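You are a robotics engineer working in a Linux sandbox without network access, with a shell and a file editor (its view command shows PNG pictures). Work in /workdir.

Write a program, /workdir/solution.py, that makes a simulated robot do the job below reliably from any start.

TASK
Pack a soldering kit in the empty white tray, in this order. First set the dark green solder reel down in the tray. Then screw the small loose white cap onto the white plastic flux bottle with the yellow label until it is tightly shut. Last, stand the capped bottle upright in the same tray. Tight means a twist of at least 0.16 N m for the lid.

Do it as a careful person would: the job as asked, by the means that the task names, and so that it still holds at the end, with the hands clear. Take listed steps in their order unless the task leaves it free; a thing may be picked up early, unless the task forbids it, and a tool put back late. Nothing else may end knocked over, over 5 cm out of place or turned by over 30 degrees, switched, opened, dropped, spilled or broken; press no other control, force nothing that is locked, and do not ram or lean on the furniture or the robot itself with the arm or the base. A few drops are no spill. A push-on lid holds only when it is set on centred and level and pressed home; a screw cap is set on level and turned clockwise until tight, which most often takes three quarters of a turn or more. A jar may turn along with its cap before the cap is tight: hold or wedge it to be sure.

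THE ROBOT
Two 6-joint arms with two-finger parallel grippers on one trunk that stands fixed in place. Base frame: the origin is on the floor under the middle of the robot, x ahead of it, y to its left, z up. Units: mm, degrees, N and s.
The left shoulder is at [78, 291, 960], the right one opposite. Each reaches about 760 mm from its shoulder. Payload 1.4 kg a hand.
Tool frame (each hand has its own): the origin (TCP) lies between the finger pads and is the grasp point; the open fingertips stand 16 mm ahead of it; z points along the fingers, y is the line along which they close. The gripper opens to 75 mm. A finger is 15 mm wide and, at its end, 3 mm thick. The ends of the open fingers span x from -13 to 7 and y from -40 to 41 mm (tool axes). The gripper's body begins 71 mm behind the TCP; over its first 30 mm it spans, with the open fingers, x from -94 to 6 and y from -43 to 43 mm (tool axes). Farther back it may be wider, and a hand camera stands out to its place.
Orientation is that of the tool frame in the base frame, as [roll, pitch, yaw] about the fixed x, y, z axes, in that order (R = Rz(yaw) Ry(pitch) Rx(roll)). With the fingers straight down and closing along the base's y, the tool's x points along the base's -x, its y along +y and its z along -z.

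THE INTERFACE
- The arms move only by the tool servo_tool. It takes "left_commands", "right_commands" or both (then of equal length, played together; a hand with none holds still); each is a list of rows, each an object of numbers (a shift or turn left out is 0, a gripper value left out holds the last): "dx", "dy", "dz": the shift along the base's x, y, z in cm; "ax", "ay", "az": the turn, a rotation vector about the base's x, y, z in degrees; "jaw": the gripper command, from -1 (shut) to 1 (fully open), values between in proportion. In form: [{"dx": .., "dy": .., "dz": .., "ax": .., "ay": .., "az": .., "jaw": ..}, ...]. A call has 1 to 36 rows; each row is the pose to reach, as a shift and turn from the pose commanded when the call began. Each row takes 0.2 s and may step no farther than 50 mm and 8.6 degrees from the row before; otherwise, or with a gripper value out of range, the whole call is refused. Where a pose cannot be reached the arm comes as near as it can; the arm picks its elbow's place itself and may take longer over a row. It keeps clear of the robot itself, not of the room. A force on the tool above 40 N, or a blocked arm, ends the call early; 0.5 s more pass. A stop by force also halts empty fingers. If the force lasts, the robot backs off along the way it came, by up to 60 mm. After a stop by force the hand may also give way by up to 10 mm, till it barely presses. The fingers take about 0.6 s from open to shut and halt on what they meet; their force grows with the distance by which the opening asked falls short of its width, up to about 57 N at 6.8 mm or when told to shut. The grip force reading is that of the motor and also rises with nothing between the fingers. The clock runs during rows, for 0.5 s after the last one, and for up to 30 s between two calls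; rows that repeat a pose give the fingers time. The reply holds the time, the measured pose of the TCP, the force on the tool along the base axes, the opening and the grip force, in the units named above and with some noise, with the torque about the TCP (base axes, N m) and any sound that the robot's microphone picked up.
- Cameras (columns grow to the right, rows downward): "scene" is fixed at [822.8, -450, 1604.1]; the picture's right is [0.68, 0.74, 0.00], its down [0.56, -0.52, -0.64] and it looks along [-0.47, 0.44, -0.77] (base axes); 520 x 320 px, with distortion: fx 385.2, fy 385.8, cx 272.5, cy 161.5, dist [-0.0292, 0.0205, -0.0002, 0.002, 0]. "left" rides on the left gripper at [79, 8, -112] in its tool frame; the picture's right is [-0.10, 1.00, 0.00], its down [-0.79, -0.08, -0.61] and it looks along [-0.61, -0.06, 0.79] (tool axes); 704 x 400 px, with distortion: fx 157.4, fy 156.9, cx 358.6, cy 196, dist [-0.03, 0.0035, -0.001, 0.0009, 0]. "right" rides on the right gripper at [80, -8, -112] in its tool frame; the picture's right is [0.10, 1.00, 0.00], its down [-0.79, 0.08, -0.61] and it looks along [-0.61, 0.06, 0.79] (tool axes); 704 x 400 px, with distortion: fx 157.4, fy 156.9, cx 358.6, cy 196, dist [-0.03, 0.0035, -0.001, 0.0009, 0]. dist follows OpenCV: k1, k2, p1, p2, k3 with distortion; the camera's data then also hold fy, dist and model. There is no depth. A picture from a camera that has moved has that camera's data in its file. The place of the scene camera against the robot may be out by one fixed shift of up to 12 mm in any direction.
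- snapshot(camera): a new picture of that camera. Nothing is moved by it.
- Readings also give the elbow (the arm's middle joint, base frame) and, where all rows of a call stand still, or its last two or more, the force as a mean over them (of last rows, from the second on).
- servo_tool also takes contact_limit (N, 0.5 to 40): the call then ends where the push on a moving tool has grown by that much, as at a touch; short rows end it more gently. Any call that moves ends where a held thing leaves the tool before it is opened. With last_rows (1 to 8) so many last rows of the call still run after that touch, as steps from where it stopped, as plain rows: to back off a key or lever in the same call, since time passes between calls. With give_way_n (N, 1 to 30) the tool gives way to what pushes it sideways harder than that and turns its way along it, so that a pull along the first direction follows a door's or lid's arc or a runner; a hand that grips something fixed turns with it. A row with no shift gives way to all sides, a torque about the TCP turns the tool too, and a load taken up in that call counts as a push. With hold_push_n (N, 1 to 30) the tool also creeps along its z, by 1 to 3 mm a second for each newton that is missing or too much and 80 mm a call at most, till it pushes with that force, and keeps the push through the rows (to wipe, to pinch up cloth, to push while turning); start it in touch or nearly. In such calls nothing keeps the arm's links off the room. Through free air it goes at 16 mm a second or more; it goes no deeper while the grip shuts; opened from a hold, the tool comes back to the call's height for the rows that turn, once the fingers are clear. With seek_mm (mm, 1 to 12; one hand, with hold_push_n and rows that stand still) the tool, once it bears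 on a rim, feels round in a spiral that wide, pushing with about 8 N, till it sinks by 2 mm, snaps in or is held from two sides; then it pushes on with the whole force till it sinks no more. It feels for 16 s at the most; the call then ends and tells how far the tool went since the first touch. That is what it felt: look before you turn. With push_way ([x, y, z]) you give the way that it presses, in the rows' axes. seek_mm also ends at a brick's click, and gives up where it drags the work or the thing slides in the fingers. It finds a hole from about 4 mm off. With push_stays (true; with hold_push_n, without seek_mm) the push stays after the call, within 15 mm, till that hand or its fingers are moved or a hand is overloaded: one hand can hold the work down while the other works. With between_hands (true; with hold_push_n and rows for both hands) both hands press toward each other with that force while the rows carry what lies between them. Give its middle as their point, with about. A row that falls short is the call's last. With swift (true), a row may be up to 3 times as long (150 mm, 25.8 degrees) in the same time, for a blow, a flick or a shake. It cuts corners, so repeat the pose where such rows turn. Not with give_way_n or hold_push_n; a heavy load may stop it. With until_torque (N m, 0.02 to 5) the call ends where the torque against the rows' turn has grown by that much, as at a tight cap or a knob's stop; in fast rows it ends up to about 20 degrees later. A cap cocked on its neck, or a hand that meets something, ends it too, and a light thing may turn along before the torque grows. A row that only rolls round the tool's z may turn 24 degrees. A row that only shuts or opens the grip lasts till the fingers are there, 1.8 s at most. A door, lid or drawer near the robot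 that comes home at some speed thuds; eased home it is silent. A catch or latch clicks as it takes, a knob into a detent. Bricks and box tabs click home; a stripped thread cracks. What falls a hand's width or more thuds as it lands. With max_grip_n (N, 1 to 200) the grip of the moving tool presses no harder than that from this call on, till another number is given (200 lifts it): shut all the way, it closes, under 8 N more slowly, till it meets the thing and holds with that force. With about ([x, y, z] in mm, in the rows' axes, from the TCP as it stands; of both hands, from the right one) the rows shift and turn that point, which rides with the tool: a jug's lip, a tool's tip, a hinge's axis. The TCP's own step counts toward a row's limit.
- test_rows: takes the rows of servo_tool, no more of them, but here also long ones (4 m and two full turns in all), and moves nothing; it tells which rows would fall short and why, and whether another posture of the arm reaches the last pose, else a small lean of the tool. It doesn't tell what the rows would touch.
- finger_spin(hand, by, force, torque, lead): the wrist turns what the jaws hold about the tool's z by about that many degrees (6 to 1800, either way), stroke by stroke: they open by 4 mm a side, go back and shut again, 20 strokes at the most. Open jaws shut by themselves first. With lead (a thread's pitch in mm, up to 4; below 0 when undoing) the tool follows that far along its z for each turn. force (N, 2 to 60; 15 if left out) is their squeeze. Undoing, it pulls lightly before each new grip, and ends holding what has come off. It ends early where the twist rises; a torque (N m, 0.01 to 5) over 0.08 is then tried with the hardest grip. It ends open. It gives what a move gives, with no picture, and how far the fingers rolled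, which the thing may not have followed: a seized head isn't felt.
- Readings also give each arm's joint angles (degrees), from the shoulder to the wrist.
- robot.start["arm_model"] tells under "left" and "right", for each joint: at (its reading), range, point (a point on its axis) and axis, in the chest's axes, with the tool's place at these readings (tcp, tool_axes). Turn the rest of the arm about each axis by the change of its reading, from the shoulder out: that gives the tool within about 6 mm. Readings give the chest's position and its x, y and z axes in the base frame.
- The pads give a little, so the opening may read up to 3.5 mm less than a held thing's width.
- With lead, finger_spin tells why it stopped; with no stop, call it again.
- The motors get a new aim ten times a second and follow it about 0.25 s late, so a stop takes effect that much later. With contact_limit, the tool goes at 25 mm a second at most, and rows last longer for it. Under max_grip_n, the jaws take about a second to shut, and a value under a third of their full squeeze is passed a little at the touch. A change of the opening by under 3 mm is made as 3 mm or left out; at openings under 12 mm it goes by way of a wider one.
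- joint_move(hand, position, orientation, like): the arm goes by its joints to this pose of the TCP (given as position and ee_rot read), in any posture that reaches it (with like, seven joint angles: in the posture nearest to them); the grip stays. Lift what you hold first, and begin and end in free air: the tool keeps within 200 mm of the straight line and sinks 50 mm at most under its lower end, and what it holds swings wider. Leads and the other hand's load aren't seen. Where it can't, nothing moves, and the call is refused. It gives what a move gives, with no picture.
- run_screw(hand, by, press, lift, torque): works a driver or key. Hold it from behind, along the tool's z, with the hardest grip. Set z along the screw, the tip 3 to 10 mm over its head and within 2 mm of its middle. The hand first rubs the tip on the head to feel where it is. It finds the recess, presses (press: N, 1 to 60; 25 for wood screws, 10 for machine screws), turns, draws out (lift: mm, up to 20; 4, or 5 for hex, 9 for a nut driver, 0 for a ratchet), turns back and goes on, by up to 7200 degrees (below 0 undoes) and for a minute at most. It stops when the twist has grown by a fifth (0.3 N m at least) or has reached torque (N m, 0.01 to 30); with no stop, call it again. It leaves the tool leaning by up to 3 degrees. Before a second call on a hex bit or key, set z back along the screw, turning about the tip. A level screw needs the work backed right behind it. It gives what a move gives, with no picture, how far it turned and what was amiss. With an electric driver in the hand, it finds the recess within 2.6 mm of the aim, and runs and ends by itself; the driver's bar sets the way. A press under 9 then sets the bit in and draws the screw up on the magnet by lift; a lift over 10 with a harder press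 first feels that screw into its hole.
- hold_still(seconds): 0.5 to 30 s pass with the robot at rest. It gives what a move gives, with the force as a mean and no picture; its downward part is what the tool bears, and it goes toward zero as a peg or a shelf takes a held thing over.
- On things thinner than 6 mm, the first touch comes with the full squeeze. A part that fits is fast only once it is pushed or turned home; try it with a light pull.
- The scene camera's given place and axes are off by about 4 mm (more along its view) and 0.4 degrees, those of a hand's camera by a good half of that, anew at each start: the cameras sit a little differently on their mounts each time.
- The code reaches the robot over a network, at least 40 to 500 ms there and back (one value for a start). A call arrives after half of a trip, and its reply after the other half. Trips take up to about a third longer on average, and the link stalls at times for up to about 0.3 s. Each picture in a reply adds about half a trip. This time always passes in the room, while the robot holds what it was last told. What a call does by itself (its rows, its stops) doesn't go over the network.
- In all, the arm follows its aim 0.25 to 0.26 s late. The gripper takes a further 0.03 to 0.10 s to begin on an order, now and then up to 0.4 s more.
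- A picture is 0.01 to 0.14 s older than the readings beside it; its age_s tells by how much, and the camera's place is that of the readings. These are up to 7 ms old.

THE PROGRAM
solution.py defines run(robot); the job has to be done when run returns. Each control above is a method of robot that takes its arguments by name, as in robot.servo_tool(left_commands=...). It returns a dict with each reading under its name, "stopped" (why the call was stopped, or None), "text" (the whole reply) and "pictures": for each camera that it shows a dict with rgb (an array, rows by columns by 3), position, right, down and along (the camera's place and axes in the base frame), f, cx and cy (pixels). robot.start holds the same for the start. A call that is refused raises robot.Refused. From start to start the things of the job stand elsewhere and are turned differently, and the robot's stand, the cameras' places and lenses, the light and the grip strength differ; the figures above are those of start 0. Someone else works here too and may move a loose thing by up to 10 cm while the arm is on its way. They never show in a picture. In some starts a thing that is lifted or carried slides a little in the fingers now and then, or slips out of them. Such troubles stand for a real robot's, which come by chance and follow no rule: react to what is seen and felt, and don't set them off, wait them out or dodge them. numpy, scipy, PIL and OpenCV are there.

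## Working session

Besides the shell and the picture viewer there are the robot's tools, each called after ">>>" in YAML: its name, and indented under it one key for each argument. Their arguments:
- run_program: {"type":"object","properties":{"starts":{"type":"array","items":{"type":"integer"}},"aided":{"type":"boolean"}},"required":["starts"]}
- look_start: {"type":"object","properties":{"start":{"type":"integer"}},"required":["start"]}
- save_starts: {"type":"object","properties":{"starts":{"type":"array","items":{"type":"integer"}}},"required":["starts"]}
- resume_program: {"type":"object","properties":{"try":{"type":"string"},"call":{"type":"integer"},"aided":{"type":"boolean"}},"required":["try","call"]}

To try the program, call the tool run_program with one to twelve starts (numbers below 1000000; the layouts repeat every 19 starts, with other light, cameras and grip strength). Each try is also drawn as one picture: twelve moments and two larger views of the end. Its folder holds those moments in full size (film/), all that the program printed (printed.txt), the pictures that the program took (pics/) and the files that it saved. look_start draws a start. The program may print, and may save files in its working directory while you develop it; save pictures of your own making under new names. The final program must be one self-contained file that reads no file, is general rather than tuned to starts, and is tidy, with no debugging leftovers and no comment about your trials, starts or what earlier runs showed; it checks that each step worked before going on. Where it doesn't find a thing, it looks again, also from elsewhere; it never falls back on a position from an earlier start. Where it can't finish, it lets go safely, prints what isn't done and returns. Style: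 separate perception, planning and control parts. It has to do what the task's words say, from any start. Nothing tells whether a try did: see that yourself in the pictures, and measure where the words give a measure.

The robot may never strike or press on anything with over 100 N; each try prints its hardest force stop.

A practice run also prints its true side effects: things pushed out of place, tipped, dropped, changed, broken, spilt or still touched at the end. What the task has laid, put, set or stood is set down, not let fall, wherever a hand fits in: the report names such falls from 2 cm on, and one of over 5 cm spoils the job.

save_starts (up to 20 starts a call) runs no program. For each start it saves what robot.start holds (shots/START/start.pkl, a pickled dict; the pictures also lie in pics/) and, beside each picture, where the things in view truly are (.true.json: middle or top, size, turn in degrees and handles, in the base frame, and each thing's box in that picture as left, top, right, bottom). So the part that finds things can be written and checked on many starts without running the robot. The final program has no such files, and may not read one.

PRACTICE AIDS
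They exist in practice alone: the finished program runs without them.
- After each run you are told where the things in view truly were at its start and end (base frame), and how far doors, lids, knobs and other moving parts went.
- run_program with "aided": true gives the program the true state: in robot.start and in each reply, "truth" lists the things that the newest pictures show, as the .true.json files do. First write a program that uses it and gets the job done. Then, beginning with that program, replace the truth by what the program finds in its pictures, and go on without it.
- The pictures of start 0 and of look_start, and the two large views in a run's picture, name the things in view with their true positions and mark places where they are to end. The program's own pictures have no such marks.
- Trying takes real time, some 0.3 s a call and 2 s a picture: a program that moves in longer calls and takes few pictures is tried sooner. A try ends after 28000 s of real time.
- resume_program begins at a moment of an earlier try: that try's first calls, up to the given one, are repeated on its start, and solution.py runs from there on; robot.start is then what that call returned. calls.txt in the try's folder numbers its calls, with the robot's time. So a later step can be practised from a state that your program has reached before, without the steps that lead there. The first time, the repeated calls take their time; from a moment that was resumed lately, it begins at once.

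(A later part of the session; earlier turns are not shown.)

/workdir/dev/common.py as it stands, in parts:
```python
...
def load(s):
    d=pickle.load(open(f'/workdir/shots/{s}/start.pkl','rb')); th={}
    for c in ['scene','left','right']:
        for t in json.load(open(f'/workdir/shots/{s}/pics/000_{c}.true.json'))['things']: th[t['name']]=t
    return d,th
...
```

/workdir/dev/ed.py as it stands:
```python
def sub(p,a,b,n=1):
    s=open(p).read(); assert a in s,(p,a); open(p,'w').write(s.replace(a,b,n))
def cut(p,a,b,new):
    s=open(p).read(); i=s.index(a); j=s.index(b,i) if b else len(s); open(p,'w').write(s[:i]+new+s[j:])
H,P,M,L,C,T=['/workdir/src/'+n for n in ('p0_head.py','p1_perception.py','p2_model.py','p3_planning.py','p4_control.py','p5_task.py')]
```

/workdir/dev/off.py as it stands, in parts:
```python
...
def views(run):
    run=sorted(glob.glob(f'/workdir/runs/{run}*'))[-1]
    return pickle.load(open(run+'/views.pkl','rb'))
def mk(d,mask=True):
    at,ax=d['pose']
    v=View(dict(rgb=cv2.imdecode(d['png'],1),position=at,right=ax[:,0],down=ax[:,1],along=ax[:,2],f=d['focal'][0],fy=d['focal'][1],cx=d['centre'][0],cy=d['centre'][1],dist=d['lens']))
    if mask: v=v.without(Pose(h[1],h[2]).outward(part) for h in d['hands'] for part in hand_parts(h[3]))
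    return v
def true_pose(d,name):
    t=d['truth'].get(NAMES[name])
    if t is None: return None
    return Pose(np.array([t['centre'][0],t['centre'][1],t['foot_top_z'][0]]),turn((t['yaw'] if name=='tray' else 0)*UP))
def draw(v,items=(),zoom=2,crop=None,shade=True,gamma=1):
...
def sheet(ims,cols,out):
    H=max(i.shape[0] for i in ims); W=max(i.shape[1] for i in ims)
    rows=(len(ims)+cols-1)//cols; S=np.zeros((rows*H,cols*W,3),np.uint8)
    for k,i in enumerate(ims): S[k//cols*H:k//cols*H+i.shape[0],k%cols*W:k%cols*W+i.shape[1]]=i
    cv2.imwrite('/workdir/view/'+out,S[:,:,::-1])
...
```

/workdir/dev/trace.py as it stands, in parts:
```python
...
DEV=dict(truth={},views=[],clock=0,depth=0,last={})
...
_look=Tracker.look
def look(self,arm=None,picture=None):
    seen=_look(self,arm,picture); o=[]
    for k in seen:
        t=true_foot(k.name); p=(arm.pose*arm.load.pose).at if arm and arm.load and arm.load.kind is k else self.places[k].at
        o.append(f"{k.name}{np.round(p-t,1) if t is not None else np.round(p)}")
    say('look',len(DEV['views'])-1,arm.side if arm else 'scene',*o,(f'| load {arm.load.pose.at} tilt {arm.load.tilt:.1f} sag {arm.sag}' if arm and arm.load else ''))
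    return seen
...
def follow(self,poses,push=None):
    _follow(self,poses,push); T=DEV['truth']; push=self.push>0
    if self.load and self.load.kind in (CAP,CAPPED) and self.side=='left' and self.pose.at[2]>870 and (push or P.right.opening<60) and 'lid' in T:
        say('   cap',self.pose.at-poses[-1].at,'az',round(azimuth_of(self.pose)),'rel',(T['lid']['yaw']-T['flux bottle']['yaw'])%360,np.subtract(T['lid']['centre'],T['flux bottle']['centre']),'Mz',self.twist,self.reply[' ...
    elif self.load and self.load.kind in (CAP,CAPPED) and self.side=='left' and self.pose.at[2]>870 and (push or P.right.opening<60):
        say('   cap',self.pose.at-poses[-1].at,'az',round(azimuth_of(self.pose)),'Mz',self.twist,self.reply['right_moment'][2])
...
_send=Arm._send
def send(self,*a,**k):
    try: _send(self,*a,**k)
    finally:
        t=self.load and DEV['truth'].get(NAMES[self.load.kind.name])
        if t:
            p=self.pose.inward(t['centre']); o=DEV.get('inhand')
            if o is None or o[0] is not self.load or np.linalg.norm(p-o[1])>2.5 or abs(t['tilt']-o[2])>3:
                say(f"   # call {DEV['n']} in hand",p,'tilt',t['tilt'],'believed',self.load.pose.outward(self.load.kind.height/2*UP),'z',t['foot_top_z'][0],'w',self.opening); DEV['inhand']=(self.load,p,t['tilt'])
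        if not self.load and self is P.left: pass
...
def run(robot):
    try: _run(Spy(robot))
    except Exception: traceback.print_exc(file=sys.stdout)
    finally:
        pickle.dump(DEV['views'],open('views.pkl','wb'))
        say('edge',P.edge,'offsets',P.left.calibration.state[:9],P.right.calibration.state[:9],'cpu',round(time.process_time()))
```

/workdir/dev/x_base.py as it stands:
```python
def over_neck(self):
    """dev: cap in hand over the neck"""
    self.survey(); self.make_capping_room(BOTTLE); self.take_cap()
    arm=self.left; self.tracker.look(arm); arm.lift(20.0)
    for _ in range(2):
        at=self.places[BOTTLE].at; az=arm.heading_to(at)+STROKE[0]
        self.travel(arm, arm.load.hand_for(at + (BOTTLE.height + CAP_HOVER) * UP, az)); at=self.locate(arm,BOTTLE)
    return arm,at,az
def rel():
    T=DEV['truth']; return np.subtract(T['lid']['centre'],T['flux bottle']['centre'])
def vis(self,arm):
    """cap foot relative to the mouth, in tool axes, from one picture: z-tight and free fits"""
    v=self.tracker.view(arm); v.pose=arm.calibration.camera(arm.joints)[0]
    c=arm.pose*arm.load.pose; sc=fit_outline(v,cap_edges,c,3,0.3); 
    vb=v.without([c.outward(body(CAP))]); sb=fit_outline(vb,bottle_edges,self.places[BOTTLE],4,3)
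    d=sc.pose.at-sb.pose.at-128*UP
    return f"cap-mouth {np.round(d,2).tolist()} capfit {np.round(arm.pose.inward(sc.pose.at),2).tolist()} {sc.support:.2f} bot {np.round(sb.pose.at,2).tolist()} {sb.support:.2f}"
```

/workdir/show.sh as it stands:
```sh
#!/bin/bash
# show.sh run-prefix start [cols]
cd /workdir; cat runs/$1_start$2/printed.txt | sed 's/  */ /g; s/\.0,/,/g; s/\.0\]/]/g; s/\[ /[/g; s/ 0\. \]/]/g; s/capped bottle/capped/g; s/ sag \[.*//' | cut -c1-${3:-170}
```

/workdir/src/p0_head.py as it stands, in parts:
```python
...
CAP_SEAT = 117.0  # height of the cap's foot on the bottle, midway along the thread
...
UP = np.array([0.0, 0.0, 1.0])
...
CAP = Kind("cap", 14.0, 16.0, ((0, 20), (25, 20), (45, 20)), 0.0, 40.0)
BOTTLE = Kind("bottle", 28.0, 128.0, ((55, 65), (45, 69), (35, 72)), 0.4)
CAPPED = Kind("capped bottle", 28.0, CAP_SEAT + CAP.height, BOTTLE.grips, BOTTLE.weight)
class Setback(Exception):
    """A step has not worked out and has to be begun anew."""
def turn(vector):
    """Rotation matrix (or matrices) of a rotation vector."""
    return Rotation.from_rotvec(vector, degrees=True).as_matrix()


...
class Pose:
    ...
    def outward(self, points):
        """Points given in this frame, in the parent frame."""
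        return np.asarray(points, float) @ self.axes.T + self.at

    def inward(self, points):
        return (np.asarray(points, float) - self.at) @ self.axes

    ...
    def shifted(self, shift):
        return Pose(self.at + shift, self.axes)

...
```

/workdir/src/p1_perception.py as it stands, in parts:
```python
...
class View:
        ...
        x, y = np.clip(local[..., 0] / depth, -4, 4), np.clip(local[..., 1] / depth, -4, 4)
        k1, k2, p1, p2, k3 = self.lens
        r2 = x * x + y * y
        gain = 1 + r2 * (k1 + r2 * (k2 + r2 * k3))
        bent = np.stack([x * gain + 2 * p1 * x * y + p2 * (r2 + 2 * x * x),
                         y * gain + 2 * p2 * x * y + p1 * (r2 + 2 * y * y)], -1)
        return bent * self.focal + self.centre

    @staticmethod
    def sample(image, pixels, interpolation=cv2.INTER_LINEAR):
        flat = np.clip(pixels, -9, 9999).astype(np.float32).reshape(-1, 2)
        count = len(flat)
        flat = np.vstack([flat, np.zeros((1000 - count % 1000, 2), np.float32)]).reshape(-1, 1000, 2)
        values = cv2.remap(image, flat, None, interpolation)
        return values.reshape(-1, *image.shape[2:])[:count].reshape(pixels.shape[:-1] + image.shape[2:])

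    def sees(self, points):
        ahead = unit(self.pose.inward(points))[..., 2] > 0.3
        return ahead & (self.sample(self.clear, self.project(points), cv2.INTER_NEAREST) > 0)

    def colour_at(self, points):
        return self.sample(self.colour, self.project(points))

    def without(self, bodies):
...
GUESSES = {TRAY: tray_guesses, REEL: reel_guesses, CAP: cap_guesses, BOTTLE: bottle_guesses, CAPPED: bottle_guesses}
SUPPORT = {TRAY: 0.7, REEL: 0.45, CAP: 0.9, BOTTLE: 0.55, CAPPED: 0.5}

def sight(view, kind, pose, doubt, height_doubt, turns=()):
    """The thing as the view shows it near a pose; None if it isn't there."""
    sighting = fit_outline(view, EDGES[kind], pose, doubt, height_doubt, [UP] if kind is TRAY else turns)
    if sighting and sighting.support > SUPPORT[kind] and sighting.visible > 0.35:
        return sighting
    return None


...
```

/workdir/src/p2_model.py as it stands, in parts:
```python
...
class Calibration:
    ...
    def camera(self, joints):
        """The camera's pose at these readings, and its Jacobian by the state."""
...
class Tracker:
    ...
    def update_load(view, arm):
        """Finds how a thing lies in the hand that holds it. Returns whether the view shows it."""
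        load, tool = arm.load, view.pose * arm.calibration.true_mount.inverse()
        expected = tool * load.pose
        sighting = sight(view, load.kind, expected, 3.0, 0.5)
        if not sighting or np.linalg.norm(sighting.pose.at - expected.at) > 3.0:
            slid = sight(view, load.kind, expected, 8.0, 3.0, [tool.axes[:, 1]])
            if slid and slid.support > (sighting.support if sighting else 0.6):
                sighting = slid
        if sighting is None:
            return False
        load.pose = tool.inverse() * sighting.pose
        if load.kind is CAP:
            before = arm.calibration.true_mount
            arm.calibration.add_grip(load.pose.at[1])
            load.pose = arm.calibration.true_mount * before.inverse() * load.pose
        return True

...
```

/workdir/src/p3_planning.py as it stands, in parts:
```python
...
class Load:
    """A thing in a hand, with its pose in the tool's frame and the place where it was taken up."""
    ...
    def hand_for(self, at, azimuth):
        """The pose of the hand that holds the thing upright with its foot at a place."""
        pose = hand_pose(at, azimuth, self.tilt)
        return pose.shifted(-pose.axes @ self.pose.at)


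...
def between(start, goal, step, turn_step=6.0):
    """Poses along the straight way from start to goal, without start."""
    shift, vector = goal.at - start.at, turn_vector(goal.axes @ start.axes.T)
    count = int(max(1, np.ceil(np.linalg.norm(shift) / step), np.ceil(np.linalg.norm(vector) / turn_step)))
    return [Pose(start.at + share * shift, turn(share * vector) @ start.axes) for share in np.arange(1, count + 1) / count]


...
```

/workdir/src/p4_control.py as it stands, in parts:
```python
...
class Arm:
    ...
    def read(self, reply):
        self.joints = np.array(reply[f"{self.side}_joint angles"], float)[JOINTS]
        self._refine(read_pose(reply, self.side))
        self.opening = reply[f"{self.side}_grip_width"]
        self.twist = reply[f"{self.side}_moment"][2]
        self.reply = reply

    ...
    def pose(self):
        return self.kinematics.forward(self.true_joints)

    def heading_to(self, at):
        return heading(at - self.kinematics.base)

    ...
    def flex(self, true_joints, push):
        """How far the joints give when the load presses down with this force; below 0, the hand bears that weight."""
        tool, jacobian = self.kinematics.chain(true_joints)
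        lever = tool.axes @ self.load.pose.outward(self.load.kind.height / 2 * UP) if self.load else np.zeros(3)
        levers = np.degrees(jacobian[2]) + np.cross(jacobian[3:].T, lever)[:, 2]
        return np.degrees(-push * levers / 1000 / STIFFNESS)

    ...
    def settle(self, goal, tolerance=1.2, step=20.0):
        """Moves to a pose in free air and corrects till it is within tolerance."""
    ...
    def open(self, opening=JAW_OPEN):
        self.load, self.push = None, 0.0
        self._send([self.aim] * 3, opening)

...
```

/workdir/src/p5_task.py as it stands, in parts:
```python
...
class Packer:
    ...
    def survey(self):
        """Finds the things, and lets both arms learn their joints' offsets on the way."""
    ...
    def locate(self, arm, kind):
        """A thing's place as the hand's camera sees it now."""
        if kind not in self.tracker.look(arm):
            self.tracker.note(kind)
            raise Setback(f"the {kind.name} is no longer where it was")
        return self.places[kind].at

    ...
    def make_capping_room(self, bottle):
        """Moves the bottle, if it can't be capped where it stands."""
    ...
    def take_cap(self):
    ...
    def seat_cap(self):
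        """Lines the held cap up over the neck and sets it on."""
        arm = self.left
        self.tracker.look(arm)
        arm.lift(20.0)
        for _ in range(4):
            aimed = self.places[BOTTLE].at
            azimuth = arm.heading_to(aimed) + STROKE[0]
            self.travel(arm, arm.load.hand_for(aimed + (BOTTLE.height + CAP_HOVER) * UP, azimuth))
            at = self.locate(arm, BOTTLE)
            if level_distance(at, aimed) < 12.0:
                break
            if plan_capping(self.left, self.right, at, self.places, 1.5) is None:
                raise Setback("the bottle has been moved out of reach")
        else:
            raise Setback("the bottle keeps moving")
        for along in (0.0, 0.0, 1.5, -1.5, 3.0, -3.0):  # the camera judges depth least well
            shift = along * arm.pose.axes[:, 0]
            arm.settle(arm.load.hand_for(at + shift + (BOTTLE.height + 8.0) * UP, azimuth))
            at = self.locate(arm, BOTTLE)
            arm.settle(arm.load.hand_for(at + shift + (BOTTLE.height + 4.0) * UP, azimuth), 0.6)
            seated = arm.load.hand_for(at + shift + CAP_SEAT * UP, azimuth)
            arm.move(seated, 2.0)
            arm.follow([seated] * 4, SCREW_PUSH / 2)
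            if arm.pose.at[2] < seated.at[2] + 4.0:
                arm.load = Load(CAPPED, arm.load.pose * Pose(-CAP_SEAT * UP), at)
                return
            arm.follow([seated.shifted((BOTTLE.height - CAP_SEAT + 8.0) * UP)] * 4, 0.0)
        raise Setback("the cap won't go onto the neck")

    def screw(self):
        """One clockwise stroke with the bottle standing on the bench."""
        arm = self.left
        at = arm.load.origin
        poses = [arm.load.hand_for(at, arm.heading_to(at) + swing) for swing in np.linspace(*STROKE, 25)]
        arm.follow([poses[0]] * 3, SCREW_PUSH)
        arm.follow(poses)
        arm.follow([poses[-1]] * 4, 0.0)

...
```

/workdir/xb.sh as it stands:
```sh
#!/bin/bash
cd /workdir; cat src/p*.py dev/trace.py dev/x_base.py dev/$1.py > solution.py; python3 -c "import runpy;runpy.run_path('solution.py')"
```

>>> run_program:
  starts: [5]
  aided: true

```text
start 5: the program ran to its end; ended at 74 s after 44 calls; force stops 0; side effects: flux bottle/cap is still touched; picture: runs/019_start5/film.png
truly, at the start (base frame, mm): solder reel middle [534.0, -414.0, 772.0], turned -112.0 degrees; parts tray middle [462.0, -157.0, 765.0], turned 0.0 degrees; flux bottle middle [423.0, 74.0, 814.0], turned 72.0 degrees; lid middle [418.0, 170.0, 758.0], turned -90.0 degrees
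truly, at the end (base frame, mm): solder reel middle [534.0, -414.0, 772.0], turned -112.0 degrees; parts tray middle [462.0, -157.0, 765.0], turned 0.0 degrees; flux bottle middle [423.0, 71.0, 814.0], turned 74.0 degrees; lid middle [420.0, 73.0, 891.0], turned -77.0 degrees; calibration plate middle [643.0, -5.0, 757.0], turned -86.0 degrees; power board middle [693.0, 132.0, 781.0], turned -90.0 degrees; power board middle [693.0, 205.0, 781.0], turned -92.0 degrees; board tray middle [693.0, 205.0, 761.0], turned -90.0 degrees; plug-in relay middle [711.0, 194.0, 771.0], turned -92.0 degrees; power board middle [693.0, 278.0, 781.0], turned -89.0 degrees; cross screwdriver middle [450.0, -70.0, 557.0], turned -87.0 degrees; plug-in relay middle [711.0, 268.0, 771.0], turned -89.0 degrees; plug-in relay middle [705.0, -135.0, 759.0], turned -70.0 degrees; tool drawer middle [542.0, -203.0, 578.0], slid to 0.0 (shut 0.0, open 380.0); inspect button middle [722.0, 390.0, 808.0], slid to -0.0 (shut 0.0, open 3.0)
truly, parts that move: inspect button slides from 0 (shut) to 3 (open) mm: -0 at the start, -0 to -0 on the way, -0 at the end; read code button slides from 0 (shut) to 3 (open) mm: -0 at the start, -0 to -0 on the way, -0 at the end; calibrate button slides from 0 (shut) to 3 (open) mm: -0 at the start, -0 to -0 on the way, -0 at the end; tester hood turns from 0 (shut) to 92 (open) degrees: -0 at the start, -0 to -0 on the way, -0 at the end; tool drawer slides from 0 (shut) to 380 (open) mm: 0 at the start, 0 to 0 on the way, 0 at the end; test button slides from 0 (shut) to 3 (open) mm: -0 at the start, -0 to -0 on the way, -0 at the end; stock cupboard door turns from 0 (shut) to 110 (open) degrees: 0 at the start, 0 to 0 on the way, 0 at the end
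ake_cap [12]
  19.1   take cap  [12]
  21.5    travel left [420.5 164.7 796. ] [13]
  25.2    look 10 left bottle[ 2.3 -1.6  0. ] cap[ 2.9 -3.   0. ] 
  27.5    look 11 left bottle[ 2.6 -0.7  0. ] cap[ 2.8 -1.7  0. ] 
  32.9    look 12 left bottle[ 2.3 -1.8  0. ] cap[ 2.8 -2.3  0. ] 
  32.9    close_on cap [24]
  35.4      width 26.4 sag [ 0.1 -0.1  0.   0.  -0.1  0.1]
  35.4  look 13 left cap[ 2.  -1.5  0.4] bottle[1.7 0.2 0. ] | load [ 0.6 -0.1 19.8] tilt 0.1 sag [ 0.1 -0.1  0.   0.  -0.1  0.1]
  37.4     # call 27 in hand [ 1.6  1.4 12.3] tilt 0 believed [ 0.6 -0.  11.8] z 751.0 w 26.4
  38.8  travel left [425.   74.6 917.8] [28]
  42.7  look 14 left cap[ 0.2 -0.5  1.2] bottle[ 0.6 -1.   0. ] | load [ 0.6  0.  20. ] tilt 0.1 sag [ 0.1 -0.1  0.   0.  -0.1  0.1]
  42.7  travel left [423.9  73.4 918. ] [30]
  44.3  look 15 left cap[ 0.8  0.1 -0.4] bottle[ 0.5 -0.3  0. ] | load [ 0.4 -0.  20.1] tilt 0.1 sag [ 0.1 -0.1  0.   0.  -0.1  0.1]
  45.8  look 16 left cap[ 0.9  0.9 -0.8] bottle[0.1 0.1 0. ] | load [ 0.1 -0.1 20.3] tilt 0.1 sag [ 0.1 -0.1  0.   0.  -0.1  0.1]
  49.2     # call 36 in hand [ 1.1 -0.5 10.6] tilt 0 believed [ 0.  -0.1 12.3] z 878.0 w 26.4
  49.2  TOUCH (0, 0) 8 dev [-1.7 -0.   0.3] true [-2. -1. 72.] bottle [423.0, 74.0, 814.0] tilt 0 0 yaw 72.0 F [-0.8, 1.7, 2.2]
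  66.7     ! call 37 ['the left tool went since the first touch: [3.6, 4.6, 0.1]']
  66.7  SEEK moved [ 4.7  5.4 -1.5] true [ 0.  2. 71.] bottle [426.0, 74.0, 815.0] tilt 3 5 yaw 73.0 F [-5.4, 2.1, 7.8]
  67.8  REST moved [-0.1 -0.2 -0.3] true [-1.  3. 71.] bottle [426.0, 73.0, 815.0] tilt 3 5 yaw 73.0 F [-4.6, 1.1, 8.1]
  69.9  UP true [-5. 15. 72.] bottle [423.0, 70.0, 814.0] tilt 1 1 yaw 73.0 F [-6.4, 3.1, -0.8] [-0.1 -1.7 -2.8  0.6 -1.6 -0. ]
  70.8     * call 40 flux bottle [423.0, 69.0, 814.0] tilt 2 yaw 73.0
Traceback (most recent call last):
  File "solution.py", line 1536, in run
    try: _run(Spy(robot))
         ~~~~^^^^^^^^^^^^
  File "solution.py", line 1454, in run
    undone = Packer(robot).work()
  File "solution.py", line 1563, in work
    arm.settle(arm.load.hand_for(at+138*UP,az),1.5); at=self.locate(arm,BOTTLE)
    ~~~~~~~~~~^^^^^^^^^^^^^^^^^^^^^^^^^^^^^^^^^^^^^
  File "solution.py", line 1109, in settle
    raise Setback(f"something is in the way of the {self.side} hand")
<run_path>.Setback: something is in the way of the left hand
  74.4  edge 364.0 offsets [ 0.4 -0.8  1.  -0.6  2.   3.6 -0.1  0.7 -1.4] [-0.3 -0.3  0.7 -1.5 -1.9 -2.   0.1 -0.3  0.1] cpu 7
```

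```bash
cd /workdir && ./show.sh 019 5 330 | grep -E 'TOUCH|SEEK|REST|UP|! call|Error'
```

```text
 49.2 TOUCH (0, 0) 8 dev [-1.7 -0. 0.3] true [-2. -1. 72.] bottle [423, 74, 814] tilt 0 0 yaw 72.0 F [-0.8, 1.7, 2.2]
 66.7 ! call 37 ['the left tool went since the first touch: [3.6, 4.6, 0.1]']
 66.7 SEEK moved [4.7 5.4 -1.5] true [0. 2. 71.] bottle [426, 74, 815] tilt 3 5 yaw 73.0 F [-5.4, 2.1, 7.8]
 67.8 REST moved [-0.1 -0.2 -0.3] true [-1. 3. 71.] bottle [426, 73, 815] tilt 3 5 yaw 73.0 F [-4.6, 1.1, 8.1]
 69.9 UP true [-5. 15. 72.] bottle [423, 70, 814] tilt 1 1 yaw 73.0 F [-6.4, 3.1, -0.8] [-0.1 -1.7 -2.8 0.6 -1.6 -0. ]
 arm.settle(arm.load.hand_for(at+138*UP,az),1.5); at=self.locate(arm,BOTTLE)
```

```bash
cd /workdir && python3 - <<'EOF'
exec(open('/workdir/dev/ed.py').read())
cut(T,'        for along in (0.0, 0.0, 1.5','    def screw','''        arm.settle(arm.load.hand_for(at + (BOTTLE.height + 12.0) * UP, azimuth), 2.5)
        at, lag = self.locate(arm, BOTTLE), np.zeros(3)
        aside = np.cross(UP, turn(arm.heading_to(at) * UP)[:, 0])
        for _ in range(10):
            rim = arm.load.hand_for(at + lag + BOTTLE.height * UP, azimuth)
            corners = [arm.pose, arm.pose.shifted((rim.at[2] + 10.0 - arm.pose.at[2]) * UP),
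                       rim.shifted(16.0 * UP + 5.0 * aside), rim.shifted(9.0 * UP), rim.shifted(-4.0 * UP)]
            arm.follow([pose for a, b, step in zip(corners, corners[1:], (4, 3, 2, 1.2)) for pose in between(a, b, step)])
            lag, touch = (rim.at - arm.pose.at) * [1, 1, 0], arm.pose
            at = self.locate(arm, BOTTLE)
            arm.follow(between(arm.pose, arm.pose.shifted(-8.0 * UP), 1.5))
            if arm.pose.at[2] < arm.load.hand_for(at + (CAP_SEAT + 5.0) * UP, azimuth).at[2]:
                arm.load = Load(CAPPED, arm.load.pose * Pose(-CAP_SEAT * UP), at)
                return
            self.tracker.load_rests_at(arm, at[2] + BOTTLE.height)
        raise Setback("the cap won't go onto the neck")

''')
sub(M,'''    def look(self''','''    @staticmethod
    def load_rests_at(arm, height):
        """Corrects the load's distance from the camera, now that a touch has told the height of its foot."""
        foot = arm.pose.outward(arm.load.pose.at)
        ray = foot + arm.load.kind.height / 2 * UP - arm.calibration.camera(arm.joints)[0].at
        arm.load.pose = Pose(arm.pose.inward(foot + ray * (height - foot[2]) / ray[2]), arm.load.pose.axes)

    def look(self''')
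sub(M,'sighting = sight(view, load.kind, expected, 3.0, 0.5)','sighting = sight(view, load.kind, expected, 3.0, 0.1 if load.kind is CAP else 1.0)')
sub(P,'CAP: 0.9, BOTTLE','CAP: 0.72, BOTTLE')
sub('dev/trace.py','''    try: _send(self,*a,**k)
    finally:
''','''    j0,a0=self.joints.copy(),self.aim.copy()
    try: _send(self,*a,**k)
    finally:
        DEV.setdefault('moves',[]).append(dict(side=self.side,j0=j0,a0=a0,aims=np.array(a[0]),j1=self.joints.copy(),flex=self.flex(self.true_joints,self.push),push=self.push,sag=self.sag.copy(),load=self.load and self.load.kind.name,n=DEV['n'],at=self.pose.at))
''')
sub('dev/trace.py',"pickle.dump(DEV['views'],open('views.pkl','wb'))","pickle.dump(DEV['views'],open('views.pkl','wb')); pickle.dump(DEV.get('moves'),open('moves.pkl','wb'))")
sub('dev/trace.py',"self.pose.at[2]>870 and (push or P.right.opening<60) and 'lid' in T","self.pose.at[2]>870 and (push or P.right.opening<60 or self.load.kind is CAP and self.pose.at[2]<900) and 'lid' in T")
EOF
cat > dev/x3.py <<'EOF'
def work(self):
    self.survey(); self.make_capping_room(BOTTLE); self.take_cap(); self.seat_cap()
    return []
Packer.work=work
EOF
./xb.sh x3
```

```text
(no output)
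```

>>> run_program:
  starts: [5,1,3]
  aided: true

```text
start 5: the program ran to its end; ended at 60 s after 37 calls; force stops 0; side effects: flux bottle/cap is still touched; picture: runs/020_start5/film.png
truly, at the start (base frame, mm): solder reel middle [534.0, -414.0, 772.0], turned -112.0 degrees; parts tray middle [462.0, -157.0, 765.0], turned 0.0 degrees; flux bottle middle [423.0, 74.0, 814.0], turned 72.0 degrees; lid middle [418.0, 170.0, 758.0], turned -90.0 degrees
truly, at the end (base frame, mm): solder reel middle [534.0, -414.0, 772.0], turned -112.0 degrees; parts tray middle [462.0, -157.0, 765.0], turned 0.0 degrees; flux bottle middle [421.0, 74.0, 814.0], turned 72.0 degrees; lid middle [421.0, 74.0, 876.0], turned -77.0 degrees; calibration plate middle [643.0, -5.0, 757.0], turned -86.0 degrees; power board middle [693.0, 132.0, 781.0], turned -90.0 degrees; power board middle [693.0, 205.0, 781.0], turned -92.0 degrees; board tray middle [693.0, 205.0, 761.0], turned -90.0 degrees; plug-in relay middle [711.0, 194.0, 771.0], turned -92.0 degrees; power board middle [693.0, 278.0, 781.0], turned -89.0 degrees; cross screwdriver middle [450.0, -70.0, 557.0], turned -87.0 degrees; plug-in relay middle [711.0, 268.0, 771.0], turned -89.0 degrees; plug-in relay middle [705.0, -135.0, 759.0], turned -70.0 degrees; tool drawer middle [542.0, -203.0, 578.0], slid to 0.0 (shut 0.0, open 380.0); inspect button middle [722.0, 390.0, 808.0], slid to -0.0 (shut 0.0, open 3.0)
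truly, parts that move: inspect button slides from 0 (shut) to 3 (open) mm: -0 at the start, -0 to -0 on the way, -0 at the end; read code button slides from 0 (shut) to 3 (open) mm: -0 at the start, -0 to -0 on the way, -0 at the end; calibrate button slides from 0 (shut) to 3 (open) mm: -0 at the start, -0 to -0 on the way, -0 at the end; tester hood turns from 0 (shut) to 92 (open) degrees: -0 at the start, -0 to -0 on the way, -0 at the end; tool drawer slides from 0 (shut) to 380 (open) mm: 0 at the start, 0 to 0 on the way, 0 at the end; test button slides from 0 (shut) to 3 (open) mm: -0 at the start, -0 to -0 on the way, -0 at the end; stock cupboard door turns from 0 (shut) to 110 (open) degrees: 0 at the start, 0 to 0 on the way, 0 at the end
ook 4 left tray[4.8 2.  0. ] bottle[3.2 2.  0. ] reel[3.5 6.4 0. ] cap[3.4 1.5 0. ] 
   4.4   travel left [350. 350. 960.] [2]
   8.2   look 5 left cap[1.1 2.2 0. ] 
   8.2   travel left [ 270.  380. 1000.] [4]
  11.0   look 6 left tray[1.3 4.  0. ] bottle[1.3 2.6 0. ] reel[0.9 6.7 0. ] cap[1.4 1.5 0. ] 
  11.0   travel right [ 400. -200.  970.] [6]
  13.9   look 7 right tray[5.1 1.6 0. ] bottle[ 6.2 -1.6  0. ] reel[5.5 3.2 0. ] cap[ 7.6 -0.2  0. ] 
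  13.9   travel right [ 350. -350.  960.] [8]
  17.5   look 8 right tray[ 3.9 -2.3  0. ] reel[4.  0.3 0. ] 
  17.5   travel right [ 270. -380. 1000.] [10]
  19.9   look 9 right tray[ 3.3 -3.3  0. ] bottle[ 4.1 -5.9  0. ] reel[ 3.2 -1.6  0. ] cap[ 4.2 -5.8  0. ] 
  19.9  make_capping_room bottle [12]
  19.9  take_cap [12]
  19.9   take cap  [12]
  22.2    travel left [422.2 164.2 796. ] [13]
  25.9    look 10 left bottle[ 3.4 -1.2  0. ] cap[ 4.3 -2.   0. ] 
  29.3    look 11 left bottle[3.7 0.7 0. ] cap[ 4.  -0.5  0. ] 
  32.1    look 12 left bottle[ 2.4 -0.9  0. ] cap[ 3.1 -1.5  0. ] 
  32.1    close_on cap [22]
  34.9      width 26.4 sag [ 0.  -0.1  0.2 -0.3  0.   0.1]
  34.9  seat_cap [23]
  34.9   look 13 left cap[2.8 0.1 0.3] bottle[2.4 0.6 0. ] | load [ 1.4 -0.1 19.3] tilt -0.0 sag [ 0.  -0.1  0.2 -0.3  0.   0.1]
  36.9      # call 25 in hand [ 2.5  1.7 11.5] tilt 0 believed [ 1.4 -0.  11.3] z 751.0 w 26.4
  38.4   travel left [426.3  75.8 917.3] [26]
  42.1   look 14 left cap[ 1.1 -0.   1.1] bottle[ 1.2 -0.1  0. ] | load [ 1.6 -0.  19.4] tilt -0.0 sag [ 0.  -0.1  0.1 -0.3  0.   0.1]
  44.6   look 15 left cap[ 1.8  0.4 -0.1] bottle[1.2 0.4 0. ] | load [ 1.3 -0.1 19.4] tilt -0.0 sag [ 0.  -0.2  0.6 -0.5 -0.  -0.1]
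  50.0      # call 32 in hand [ 3.5 -0.5 10.6] tilt 0 believed [ 1.3 -0.1 11.4] z 878.0 w 26.4
  50.0      cap [-0.2 -0.3  3.2] az 53 rel 211.0 [-1. -1. 72.] Mz 0.03 0.01
  50.0   look 16 left cap[ 1.3  1.3 -0.5] bottle[0.9 0.8 0. ] | load [ 1.3  0.1 19.4] tilt -0.0 sag [ 0.  -0.2  0.6 -0.5 -0.  -0.1]
  52.5      cap [ 1.4 -0.7  7.5] az 53 rel 211.0 [ 0. -1. 72.] Mz 0.04 0.04
  57.6      cap [-2.3  0.5 -2.8] az 53 rel 211.0 [ 0.  0. 64.] Mz -0.05 0.02
  57.6   look 17 left cap[0.5 0.4 0.9] bottle[1.4 0.5 0. ] | load [ 2.3  0.3 18.4] tilt -0.0 sag [ 0.  -0.2  0.6 -0.5 -0.  -0.1]
  60.2      cap [-1.1  0.9  5.5] az 53 rel 211.0 [ 0.  0. 62.] Mz -0.04 0.01
The kit is packed.
  60.2  edge 364.0 offsets [ 0.2 -0.7  0.9 -0.6  1.9  3.4 -0.3  0.7 -1.5] [-0.6 -0.2  0.6 -1.6 -2.  -2.2 -0.3 -0.   0.2] cpu 8

start 1: the program ran to its end; ended at 83 s after 44 calls; force stops 0; side effects: flux bottle/cap is still touched; picture: runs/020_start1/film.png
truly, at the start (base frame, mm): solder reel middle [414.0, -371.0, 772.0], turned -179.0 degrees; parts tray middle [503.0, -118.0, 765.0], turned 131.0 degrees; flux bottle middle [400.0, 160.0, 814.0], turned 100.0 degrees; lid middle [490.0, 172.0, 758.0], turned -90.0 degrees
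truly, at the end (base frame, mm): solder reel middle [414.0, -371.0, 772.0], turned -179.0 degrees; parts tray middle [503.0, -118.0, 765.0], turned 131.0 degrees; flux bottle middle [401.0, 159.0, 814.0], turned 100.0 degrees; lid middle [401.0, 159.0, 877.0], turned 12.0 degrees; cross screwdriver middle [450.0, -20.0, 557.0], turned -87.0 degrees; power board middle [765.0, 134.0, 781.0], turned -90.0 degrees; calibration plate middle [715.0, -3.0, 757.0], turned -86.0 degrees; power board middle [765.0, 207.0, 781.0], turned -92.0 degrees; board tray middle [765.0, 207.0, 761.0], turned -90.0 degrees; power board middle [765.0, 280.0, 781.0], turned -89.0 degrees; plug-in relay middle [783.0, 196.0, 771.0], turned -92.0 degrees; plug-in relay middle [705.0, -85.0, 759.0], turned -70.0 degrees; plug-in relay middle [783.0, 270.0, 771.0], turned -89.0 degrees; inspect button middle [722.0, 440.0, 808.0], slid to -0.0 (shut 0.0, open 3.0)
truly, parts that move: inspect button slides from 0 (shut) to 3 (open) mm: -0 at the start, -0 to -0 on the way, -0 at the end; read code button slides from 0 (shut) to 3 (open) mm: -0 at the start, -0 to -0 on the way, -0 at the end; tester hood turns from 0 (shut) to 92 (open) degrees: -0 at the start, -0 to -0 on the way, -0 at the end; test button slides from 0 (shut) to 3 (open) mm: -0 at the start, -0 to -0 on the way, -0 at the end; tool drawer slides from 0 (shut) to 380 (open) mm: 0 at the start, 0 to 0 on the way, 0 at the end
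   travel right [ 350. -350.  960.] [8]
  18.8   look 8 right tray[-2.4 -4.9  0. ] reel[-1.8 -3.2  0. ] 
  18.8   travel right [ 270. -380. 1000.] [10]
  21.7   look 9 right tray[-2.7 -3.7  0. ] bottle[-1.5 -6.1  0. ] reel[-1.1 -3.9  0. ] cap[-0.9 -6.3  0. ] 
  21.7  make_capping_room bottle [12]
  21.7  take_cap [12]
  21.7   take cap  [12]
  23.9    travel left [489.1 165.7 796. ] [13]
  29.5    look 10 left tray[-6.1 -0.2  0. ] bottle[-6.4 -2.4  0. ] reel[-8.7  2.3  0. ] cap[-6.5 -2.8  0. ] 
  33.5    look 11 left tray[-5.7 -1.1  0. ] bottle[-6.  -1.7  0. ] reel[-7.4  0.9  0. ] cap[-6.6 -1.8  0. ] 
  39.6    look 12 left tray[-4.7 -1.3  0. ] bottle[-5.4 -0.4  0. ] cap[-6.2 -1.5  0. ] 
  41.5    close_on cap [26]
  43.5      width 26.5 sag [ 0.   0.3 -0.  -0.2 -0.1  0. ]
  43.5  seat_cap [27]
  43.5   look 13 left cap[-4.9  0.   0.1] tray[-3.9 -0.7  0. ] bottle[-4.5  0.3  0. ] reel[-5.   4.2  0. ] | load [-1.9 -0.1 19.1] tilt -0.1 sag [ 0.   0.3 -0.  -0.2 -0.1  0. ]
  45.6      # call 29 in hand [-5.5  4.5 11.1] tilt 0 believed [-1.8 -0.1 11.1] z 754.0 w 26.5
  48.2   travel left [394.6 158.7 917.1] [31]
  54.5       # call 32 in hand [-2.8 -5.2  9.7] tilt 0 believed [-1.8 -0.1 11.1] z 898.0 w 26.5
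  54.5   look 14 left cap[-5.2  0.8 -1.8] bottle[-5.5  0.1  0. ] | load [-1.8  0.  19.1] tilt -0.1 sag [ 0.  -0.2 -0.   0.  -0.1  0. ]
  56.6   look 15 left cap[-5.5  0.  -2.4] bottle[-6.1 -0.8  0. ] | load [-1.8 -0.1 19.1] tilt -0.1 sag [ 0.1 -0.1 -0.   0.  -0.1  0.2]
  62.6      cap [-0.7 -1.2  1.9] az 62 rel 272.0 [-1. -3. 72.] Mz -0.04 0.03
  62.6   look 16 left cap[-5.1  0.9 -2.1] bottle[-5.1 -0.5  0. ] | load [-1.9 -0.  19.1] tilt -0.1 sag [ 0.1 -0.1 -0.   0.  -0.1  0.2]
  65.7      cap [-0.1  0.2  7.9] az 62 rel 272.0 [-1. -3. 72.] Mz -0.02 0.03
  71.2      cap [-1.2 -1.3  4.1] az 62 rel 272.0 [ 1.  1. 72.] Mz -0.02 0.02
  71.2   look 17 left cap[-5.8 -0.6 -0.1] bottle[-5.5 -0.1  0. ] | load [-0.9 -0.  16.9] tilt -0.1 sag [ 0.1 -0.1 -0.   0.  -0.1  0.2]
  74.2      cap [-0.4 -2.1  7.9] az 62 rel 272.0 [ 1. -1. 72.] Mz -0.02 0.04
  79.7      cap [-0.4 -0.4 -1.2] az 63 rel 272.0 [ 1.  0. 66.] Mz 0.0 0.07
  79.7   look 18 left cap[-8.  -4.1  4.4] bottle[-5.2  0.3  0. ] | load [ 3.7  0.4 13. ] tilt 6.5 sag [ 0.1 -0.1 -0.   0.  -0.1  0.2]
  82.8      cap [-0.3  0.5  3.9] az 63 rel 272.0 [ 0.  0. 63.] Mz -0.01 0.07
The kit is packed.
  82.8  edge 362.0 offsets [-0.3 -0.4  0.7  1.  -0.6 -0.6  0.2  1.5 -1. ] [ 0.6  0.4  0.   0.   1.5  2.8 -1.  -0.3 -0.7] cpu 8

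start 3: the program ran to its end; ended at 105 s after 65 calls; force stops 0; side effects: flux bottle/cap is still touched; picture: runs/020_start3/film.png
truly, at the start (base frame, mm): solder reel middle [508.0, -288.0, 772.0], turned -156.0 degrees; parts tray middle [549.0, -96.0, 765.0], turned 161.0 degrees; flux bottle middle [500.0, 151.0, 814.0], turned -88.0 degrees; lid middle [432.0, 270.0, 758.0], turned -90.0 degrees; calibration plate middle [657.0, 95.0, 757.0], turned -86.0 degrees
truly, at the end (base frame, mm): solder reel middle [508.0, -288.0, 772.0], turned -156.0 degrees; parts tray middle [549.0, -96.0, 765.0], turned 161.0 degrees; flux bottle middle [479.0, 146.0, 815.0], turned -95.0 degrees; lid middle [479.0, 145.0, 877.0], turned -15.0 degrees; calibration plate middle [657.0, 95.0, 757.0], turned -86.0 degrees; power board middle [707.0, 232.0, 781.0], turned -90.0 degrees; power board middle [707.0, 305.0, 781.0], turned -92.0 degrees; board tray middle [707.0, 305.0, 761.0], turned -90.0 degrees; plug-in relay middle [725.0, 295.0, 771.0], turned -92.0 degrees; plug-in relay middle [705.0, -35.0, 759.0], turned -70.0 degrees; power board middle [707.0, 378.0, 781.0], turned -89.0 degrees; plug-in relay middle [725.0, 368.0, 771.0], turned -89.0 degrees; cross screwdriver middle [450.0, 30.0, 557.0], turned -87.0 degrees; tool drawer middle [542.0, -103.0, 578.0], slid to 0.0 (shut 0.0, open 380.0); tester hood middle [723.0, -215.0, 837.0], turned to -0.0 degrees (shut 0.0, open 92.0)
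truly, parts that move: inspect button slides from 0 (shut) to 3 (open) mm: -0 at the start, -0 to -0 on the way, -0 at the end; tester hood turns from 0 (shut) to 92 (open) degrees: -0 at the start, -0 to -0 on the way, -0 at the end; test button slides from 0 (shut) to 3 (open) mm: -0 at the start, -0 to -0 on the way, -0 at the end; tool drawer slides from 0 (shut) to 380 (open) mm: 0 at the start, 0 to 0 on the way, 0 at the end; read code button slides from 0 (shut) to 3 (open) mm: -0 at the start, -0 to -0 on the way, -0 at the end; stock cupboard door turns from 0 (shut) to 110 (open) degrees: 0 at the start, 0 to 0 on the way, 0 at the end
 ] reel[7.4 2.5 0. ] | load [61.4  0.3 37.1] tilt 59.5 sag [-0.  -0.2 -0.1  0.2  0.1  0. ]
  45.4        # call 27 in hand [25.2 -1.4  7.7] tilt 6 believed [6.2 0.2 4.7] z 750.0 w 52.8
  45.4     look 14 left bottle[ 9.  -1.  10.5] tray[8.2 0.7 0. ] reel[5.7 2.1 0. ] | load [68.   1.3 43.5] tilt 55.8 sag [-0.  -0.2 -0.1  0.2  0.1  0. ]
  48.2     look 15 left bottle[6.  0.5 9.4] tray[8.4 0.6 0. ] reel[6.  3.9 0. ] | load [68.   1.3 43.9] tilt 55.8 sag [ 0.2 -0.1  0.   0.   0.2  0.1]
  53.6     let_go left [34]
  55.1         * call 35 flux bottle [478.0, 145.0, 814.0] tilt 0 yaw -95.0
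  57.4    look 16 left tray[8.9 1.4 0. ] bottle[7.3 1.6 0. ] reel[7.  8.1 0. ] 
  57.4  take_cap [37]
  57.4   take cap  [37]
  59.7    travel left [440.6 262.7 796. ] [38]
  64.5    look 17 left tray[9.1 0.5 0. ] bottle[7.1 2.2 0. ] reel[5.9 5.5 0. ] cap[7.5 1.4 0. ] 
  66.2    look 18 left tray[9.6 0.5 0. ] bottle[7.7 1.8 0. ] reel[6.4 5.3 0. ] cap[8.  1.2 0. ] 
  71.9    look 19 left tray[9.7 0.4 0. ] bottle[7.7 1.1 0. ] reel[5.7 8.  0. ] cap[8.  0.8 0. ] 
  71.9    close_on cap [48]
  74.5      width 26.4 sag [-0.  -0.1 -0.   0.   0.1 -0.1]
  74.5  seat_cap [49]
  74.5   look 20 left cap[7.8 0.1 0.7] tray[10.2 -0.3  0. ] bottle[7.9 0.7 0. ] reel[5.7 8.8 0. ] | load [ 0.1  0.  22.4] tilt -0.0 sag [-0.  -0.1 -0.   0.   0.1 -0.1]
  76.5      # call 51 in hand [ 8.1 -1.3 14.6] tilt 0 believed [ 0.1  0.  14.4] z 752.0 w 26.4
  78.1   travel left [486.  145.9 920.4] [52]
  83.8       # call 53 in hand [ 5.7  4.4 14.7] tilt 0 believed [ 0.1  0.  14.4] z 898.0 w 26.4
  83.8   look 21 left cap[6.8 1.8 0.5] bottle[7.3 0.8 0. ] | load [ 0.3  0.  22.4] tilt -0.0 sag [-0.  -0.2 -0.   0.   0.1 -0.1]
  88.7   look 22 left cap[6.5 0.8 0.7] bottle[6.3 0.  0. ] | load [ 0.2  0.  22.4] tilt -0.0 sag [-0.  -0.1 -0.3  0.1  0.1 -0.1]
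  94.4      # call 60 in hand [ 3.1  5.3 14.5] tilt 1 believed [ 0.2 -0.  14.4] z 878.0 w 26.4
  94.4   look 23 left cap[7.  0.1 0.3] tray[7.8 0.9 0. ] bottle[ 7.3 -0.2  0. ] | load [ 0.2 -0.  22.4] tilt -0.0 sag [-0.  -0.1 -0.3  0.1  0.1 -0.1]
 102.2      cap [0.3 0.4 2.2] az 65 rel 80.0 [ 1.  0. 70.] Mz -0.02 0.02
 102.2   look 24 left cap[6.4 0.8 1.2] bottle[ 6.8 -0.2  0. ] | load [ 0.3  0.1 22. ] tilt -0.0 sag [-0.  -0.1 -0.3  0.1  0.1 -0.1]
 105.3      cap [-0.1  0.5  1.2] az 65 rel 80.0 [ 0. -1. 62.] Mz -0.04 0.02
The kit is packed.
 105.3  edge 372.0 offsets [ 0.3 -0.7  0.7 -2.1  1.3  1.  -2.1 -0.5 -1.1] [-0.5  0.4 -0.1 -2.2  0.5 -1.6 -0.7 -0.1 -0.1] cpu 9
```

```bash
cd /workdir && ./show.sh 020 3 200 | sed -n '19,36p'; cat > /tmp/a.py <<'EOF'
import pickle,glob,numpy as np
np.set_printoptions(suppress=True,precision=2,linewidth=170)
for r in sorted(glob.glob('/workdir/runs/020*')):
    Mv=pickle.load(open(r+'/moves.pkl','rb'))
    for side in ('left','right'):
        rows=[[] for _ in range(6)]
        for m in Mv:
            if m['side']!=side or m['push']>0 or (m['load']=='cap' and 885<m['at'][2]<902): continue
            A=np.vstack([m['a0'],m['aims']]); tr=A[-1]-m['j1']-m['flex']
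            for j in range(6):
                # length of the last monotone run of the aim
                d=np.diff(A[:,j]); s=np.sign(d[np.abs(d)>1e-4][-1]) if np.any(np.abs(d)>1e-4) else 0
                run=0
                for x in d[::-1]:
                    if x*s<-1e-4: break
                    run+=abs(x)
                if s and abs(m['j1'][j]-m['j0'][j])>0.3 and run>0.3: rows[j].append((s,tr[j],abs(d[-1]),run))
        print(r[-10:],side)
        for j in range(6):
            R=np.array(rows[j]); 
            if len(R)==0: continue
            o=''
            for nm,sel in (('slow',R[:,2]<1.0),('fast',R[:,2]>=1.0)):
                for s in (1,-1):
                    x=R[sel&(R[:,0]==s),1]
                    o+=f' | {nm}{s:+d} '+(f'{np.median(x):5.2f}±{x.std():.2f} n{len(x):<2d}' if len(x) else ' '*14)
            print('  J',j+1,o)
EOF
python3 /tmp/a.py
```

```text
 22.0 take bottle [12]
 24.3 travel left [507.1 142. 908. ] [13]
 29.8 look 10 left tray[7.2 1.4] bottle[6.9 -0.2] reel[6.7 2.] 
 31.6 look 11 left tray[8.3 2.2] bottle[7.3 1.7] reel[8.4 3.2] 
 36.8 look 12 left tray[8.6 0.7] bottle[6.9 -0.1] reel[6.5 3.4] 
 36.8 close_on bottle [21]
 39.2 width 53.9
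 39.2 leave left [22]
 40.5 # call 23 in hand [4.7 -1.9 -4.6] tilt 0 believed [1.4 -0.1 1.3] z 754.0 w 53.9
 42.0 # call 24 in hand [18.4 -2.6 4.5] tilt 1 believed [1.4 -0.1 1.3] z 752.0 w 53.0
 42.0 look 13 left bottle[3. 2.6 9.7] tray[8.3 0.9] reel[7.4 2.5] | load [61.4 0.3 37.1] tilt 59.5
 45.4 # call 27 in hand [25.2 -1.4 7.7] tilt 6 believed [6.2 0.2 4.7] z 750.0 w 52.8
 45.4 look 14 left bottle[9. -1. 10.5] tray[8.2 0.7] reel[5.7 2.1] | load [68. 1.3 43.5] tilt 55.8
 48.2 look 15 left bottle[6. 0.5 9.4] tray[8.4 0.6] reel[6. 3.9] | load [68. 1.3 43.9] tilt 55.8
 53.6 let_go left [34]
 55.1 * call 35 flux bottle [478, 145, 814] tilt 0 yaw -95.0
 57.4 look 16 left tray[8.9 1.4] bottle[7.3 1.6] reel[7. 8.1] 
 57.4 take_cap [37]
020_start1 left
  J 1  | slow+1                | slow-1  0.10±0.00 n1  | fast+1  0.14±0.00 n1  | fast-1  0.02±0.23 n4 
  J 2  | slow+1  0.81±0.40 n2  | slow-1 -0.86±0.03 n3  | fast+1  0.63±0.00 n1  | fast-1 -0.43±0.05 n2 
  J 3  | slow+1 -0.08±0.36 n2  | slow-1 -0.38±0.37 n4  | fast+1  0.00±0.18 n4  | fast-1 -0.02±0.23 n2 
  J 4  | slow+1  0.02±0.36 n2  | slow-1  0.22±0.00 n1  | fast+1  0.01±0.05 n2  | fast-1 -0.24±0.26 n5 
  J 5  | slow+1  0.21±0.18 n2  | slow-1                | fast+1  0.53±0.00 n1  | fast-1 -0.23±0.00 n1 
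  J 6  | slow+1  0.47±0.00 n1  | slow-1  0.01±0.00 n1  | fast+1  1.01±0.00 n1  | fast-1 -0.29±0.14 n2 
020_start1 right
  J 1  | slow+1                | slow-1 -0.26±0.00 n1  | fast+1                | fast-1 -0.08±0.28 n2 
  J 2  | slow+1  0.45±0.00 n1  | slow-1                | fast+1                | fast-1 -0.57±0.05 n2 
  J 3  | slow+1                | slow-1 -0.41±0.06 n2  | fast+1  0.48±0.00 n1  | fast-1               
  J 4  | slow+1                | slow-1                | fast+1  0.06±0.12 n2  | fast-1 -0.43±0.00 n1 
  J 5  | slow+1  0.26±0.00 n1  | slow-1                | fast+1  0.55±0.00 n1  | fast-1 -0.22±0.00 n1 
  J 6  | slow+1                | slow-1                | fast+1  0.82±0.00 n1  | fast-1 -0.50±0.11 n2 
020_start3 left
  J 1  | slow+1  0.26±0.04 n2  | slow-1 -0.17±0.08 n2  | fast+1                | fast-1 -0.10±0.12 n5 
  J 2  | slow+1  0.57±0.34 n3  | slow-1 -0.70±0.16 n6  | fast+1  0.69±0.18 n4  | fast-1 -0.56±0.08 n5 
  J 3  | slow+1  0.29±0.35 n4  | slow-1 -0.41±0.08 n5  | fast+1  0.62±0.24 n5  | fast-1 -0.75±0.25 n6 
  J 4  | slow+1  0.28±0.18 n6  | slow-1  0.14±0.55 n3  | fast+1  0.28±0.27 n7  | fast-1 -0.20±0.38 n7 
  J 5  | slow+1  0.23±0.15 n2  | slow-1                | fast+1  0.09±0.00 n1  | fast-1 -0.16±0.14 n2 
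  J 6  | slow+1  0.20±0.02 n2  | slow-1 -0.25±0.17 n4  | fast+1  0.42±0.00 n1  | fast-1 -0.33±0.05 n3 
020_start3 right
  J 1  | slow+1                | slow-1                | fast+1  0.06±0.00 n1  | fast-1 -0.18±0.13 n2 
  J 2  | slow+1  0.66±0.00 n1  | slow-1 -0.45±0.00 n1  | fast+1                | fast-1 -0.44±0.00 n1 
  J 3  | slow+1                | slow-1 -0.56±0.27 n2  | fast+1  0.42±0.00 n1  | fast-1               
  J 4  | slow+1                | slow-1                | fast+1  0.25±0.17 n2  | fast-1 -0.54±0.00 n1 
  J 5  | slow+1  0.01±0.00 n1  | slow-1                | fast+1  0.33±0.00 n1  | fast-1 -0.31±0.00 n1 
  J 6  | slow+1                | slow-1                | fast+1  0.23±0.06 n2  | fast-1 -0.37±0.00 n1 
020_start5 left
  J 1  | slow+1 -0.05±0.00 n1  | slow-1  0.02±0.11 n2  | fast+1  0.26±0.00 n1  | fast-1 -0.22±0.09 n3 
  J 2  | slow+1  0.59±0.09 n2  | slow-1 -0.96±0.14 n2  | fast+1  0.64±0.02 n2  | fast-1 -0.40±0.19 n2 
  J 3  | slow+1  0.86±0.25 n2  | slow-1 -0.41±0.24 n4  | fast+1  0.85±0.37 n4  | fast-1               
  J 4  | slow+1 -0.08±0.01 n3  | slow-1 -0.24±0.00 n1  | fast+1  0.40±0.35 n3  | fast-1 -0.40±0.25 n5 
  J 5  | slow+1  0.22±0.00 n1  | slow-1                | fast+1  0.33±0.00 n1  | fast-1 -0.31±0.00 n1 
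  J 6  | slow+1                | slow-1  0.02±0.00 n1  | fast+1  0.37±0.00 n2  | fast-1 -0.46±0.20 n4 
020_start5 right
  J 1  | slow+1                | slow-1 -0.28±0.00 n1  | fast+1                | fast-1 -0.53±0.02 n2 
  J 2  | slow+1  0.64±0.00 n1  | slow-1 -0.49±0.00 n1  | fast+1                | fast-1 -0.22±0.00 n1 
  J 3  | slow+1                | slow-1 -0.93±0.23 n2  | fast+1  0.06±0.00 n1  | fast-1               
  J 4  | slow+1                | slow-1                | fast+1  0.71±0.24 n2  | fast-1 -0.37±0.00 n1 
  J 5  | slow+1                | slow-1                | fast+1  0.25±0.09 n2  | fast-1 -0.51±0.00 n1 
  J 6  | slow+1                | slow-1                | fast+1  0.08±0.00 n1  | fast-1 -0.53±0.21 n2 
```

```bash
cd /workdir && cat > /tmp/a.py <<'EOF'
exec(open('/workdir/dev/off.py').read())
V=views('020_start3')
ims=[]
for k in (12,13,14,15):
    d=V[k]; v=mk(d); p=true_pose(d,'bottle').shifted([7,1,0]); 
    im=draw(v,[(BOTTLE,p,(255,0,0))],1.6,((352,200),125),gamma=.8); cv2.putText(im,f'{k}',(5,20),0,0.6,(255,255,0),1); ims.append(im)
sheet(ims,4,'a.png')
EOF
python3 /tmp/a.py
```

```text
(no output)
```

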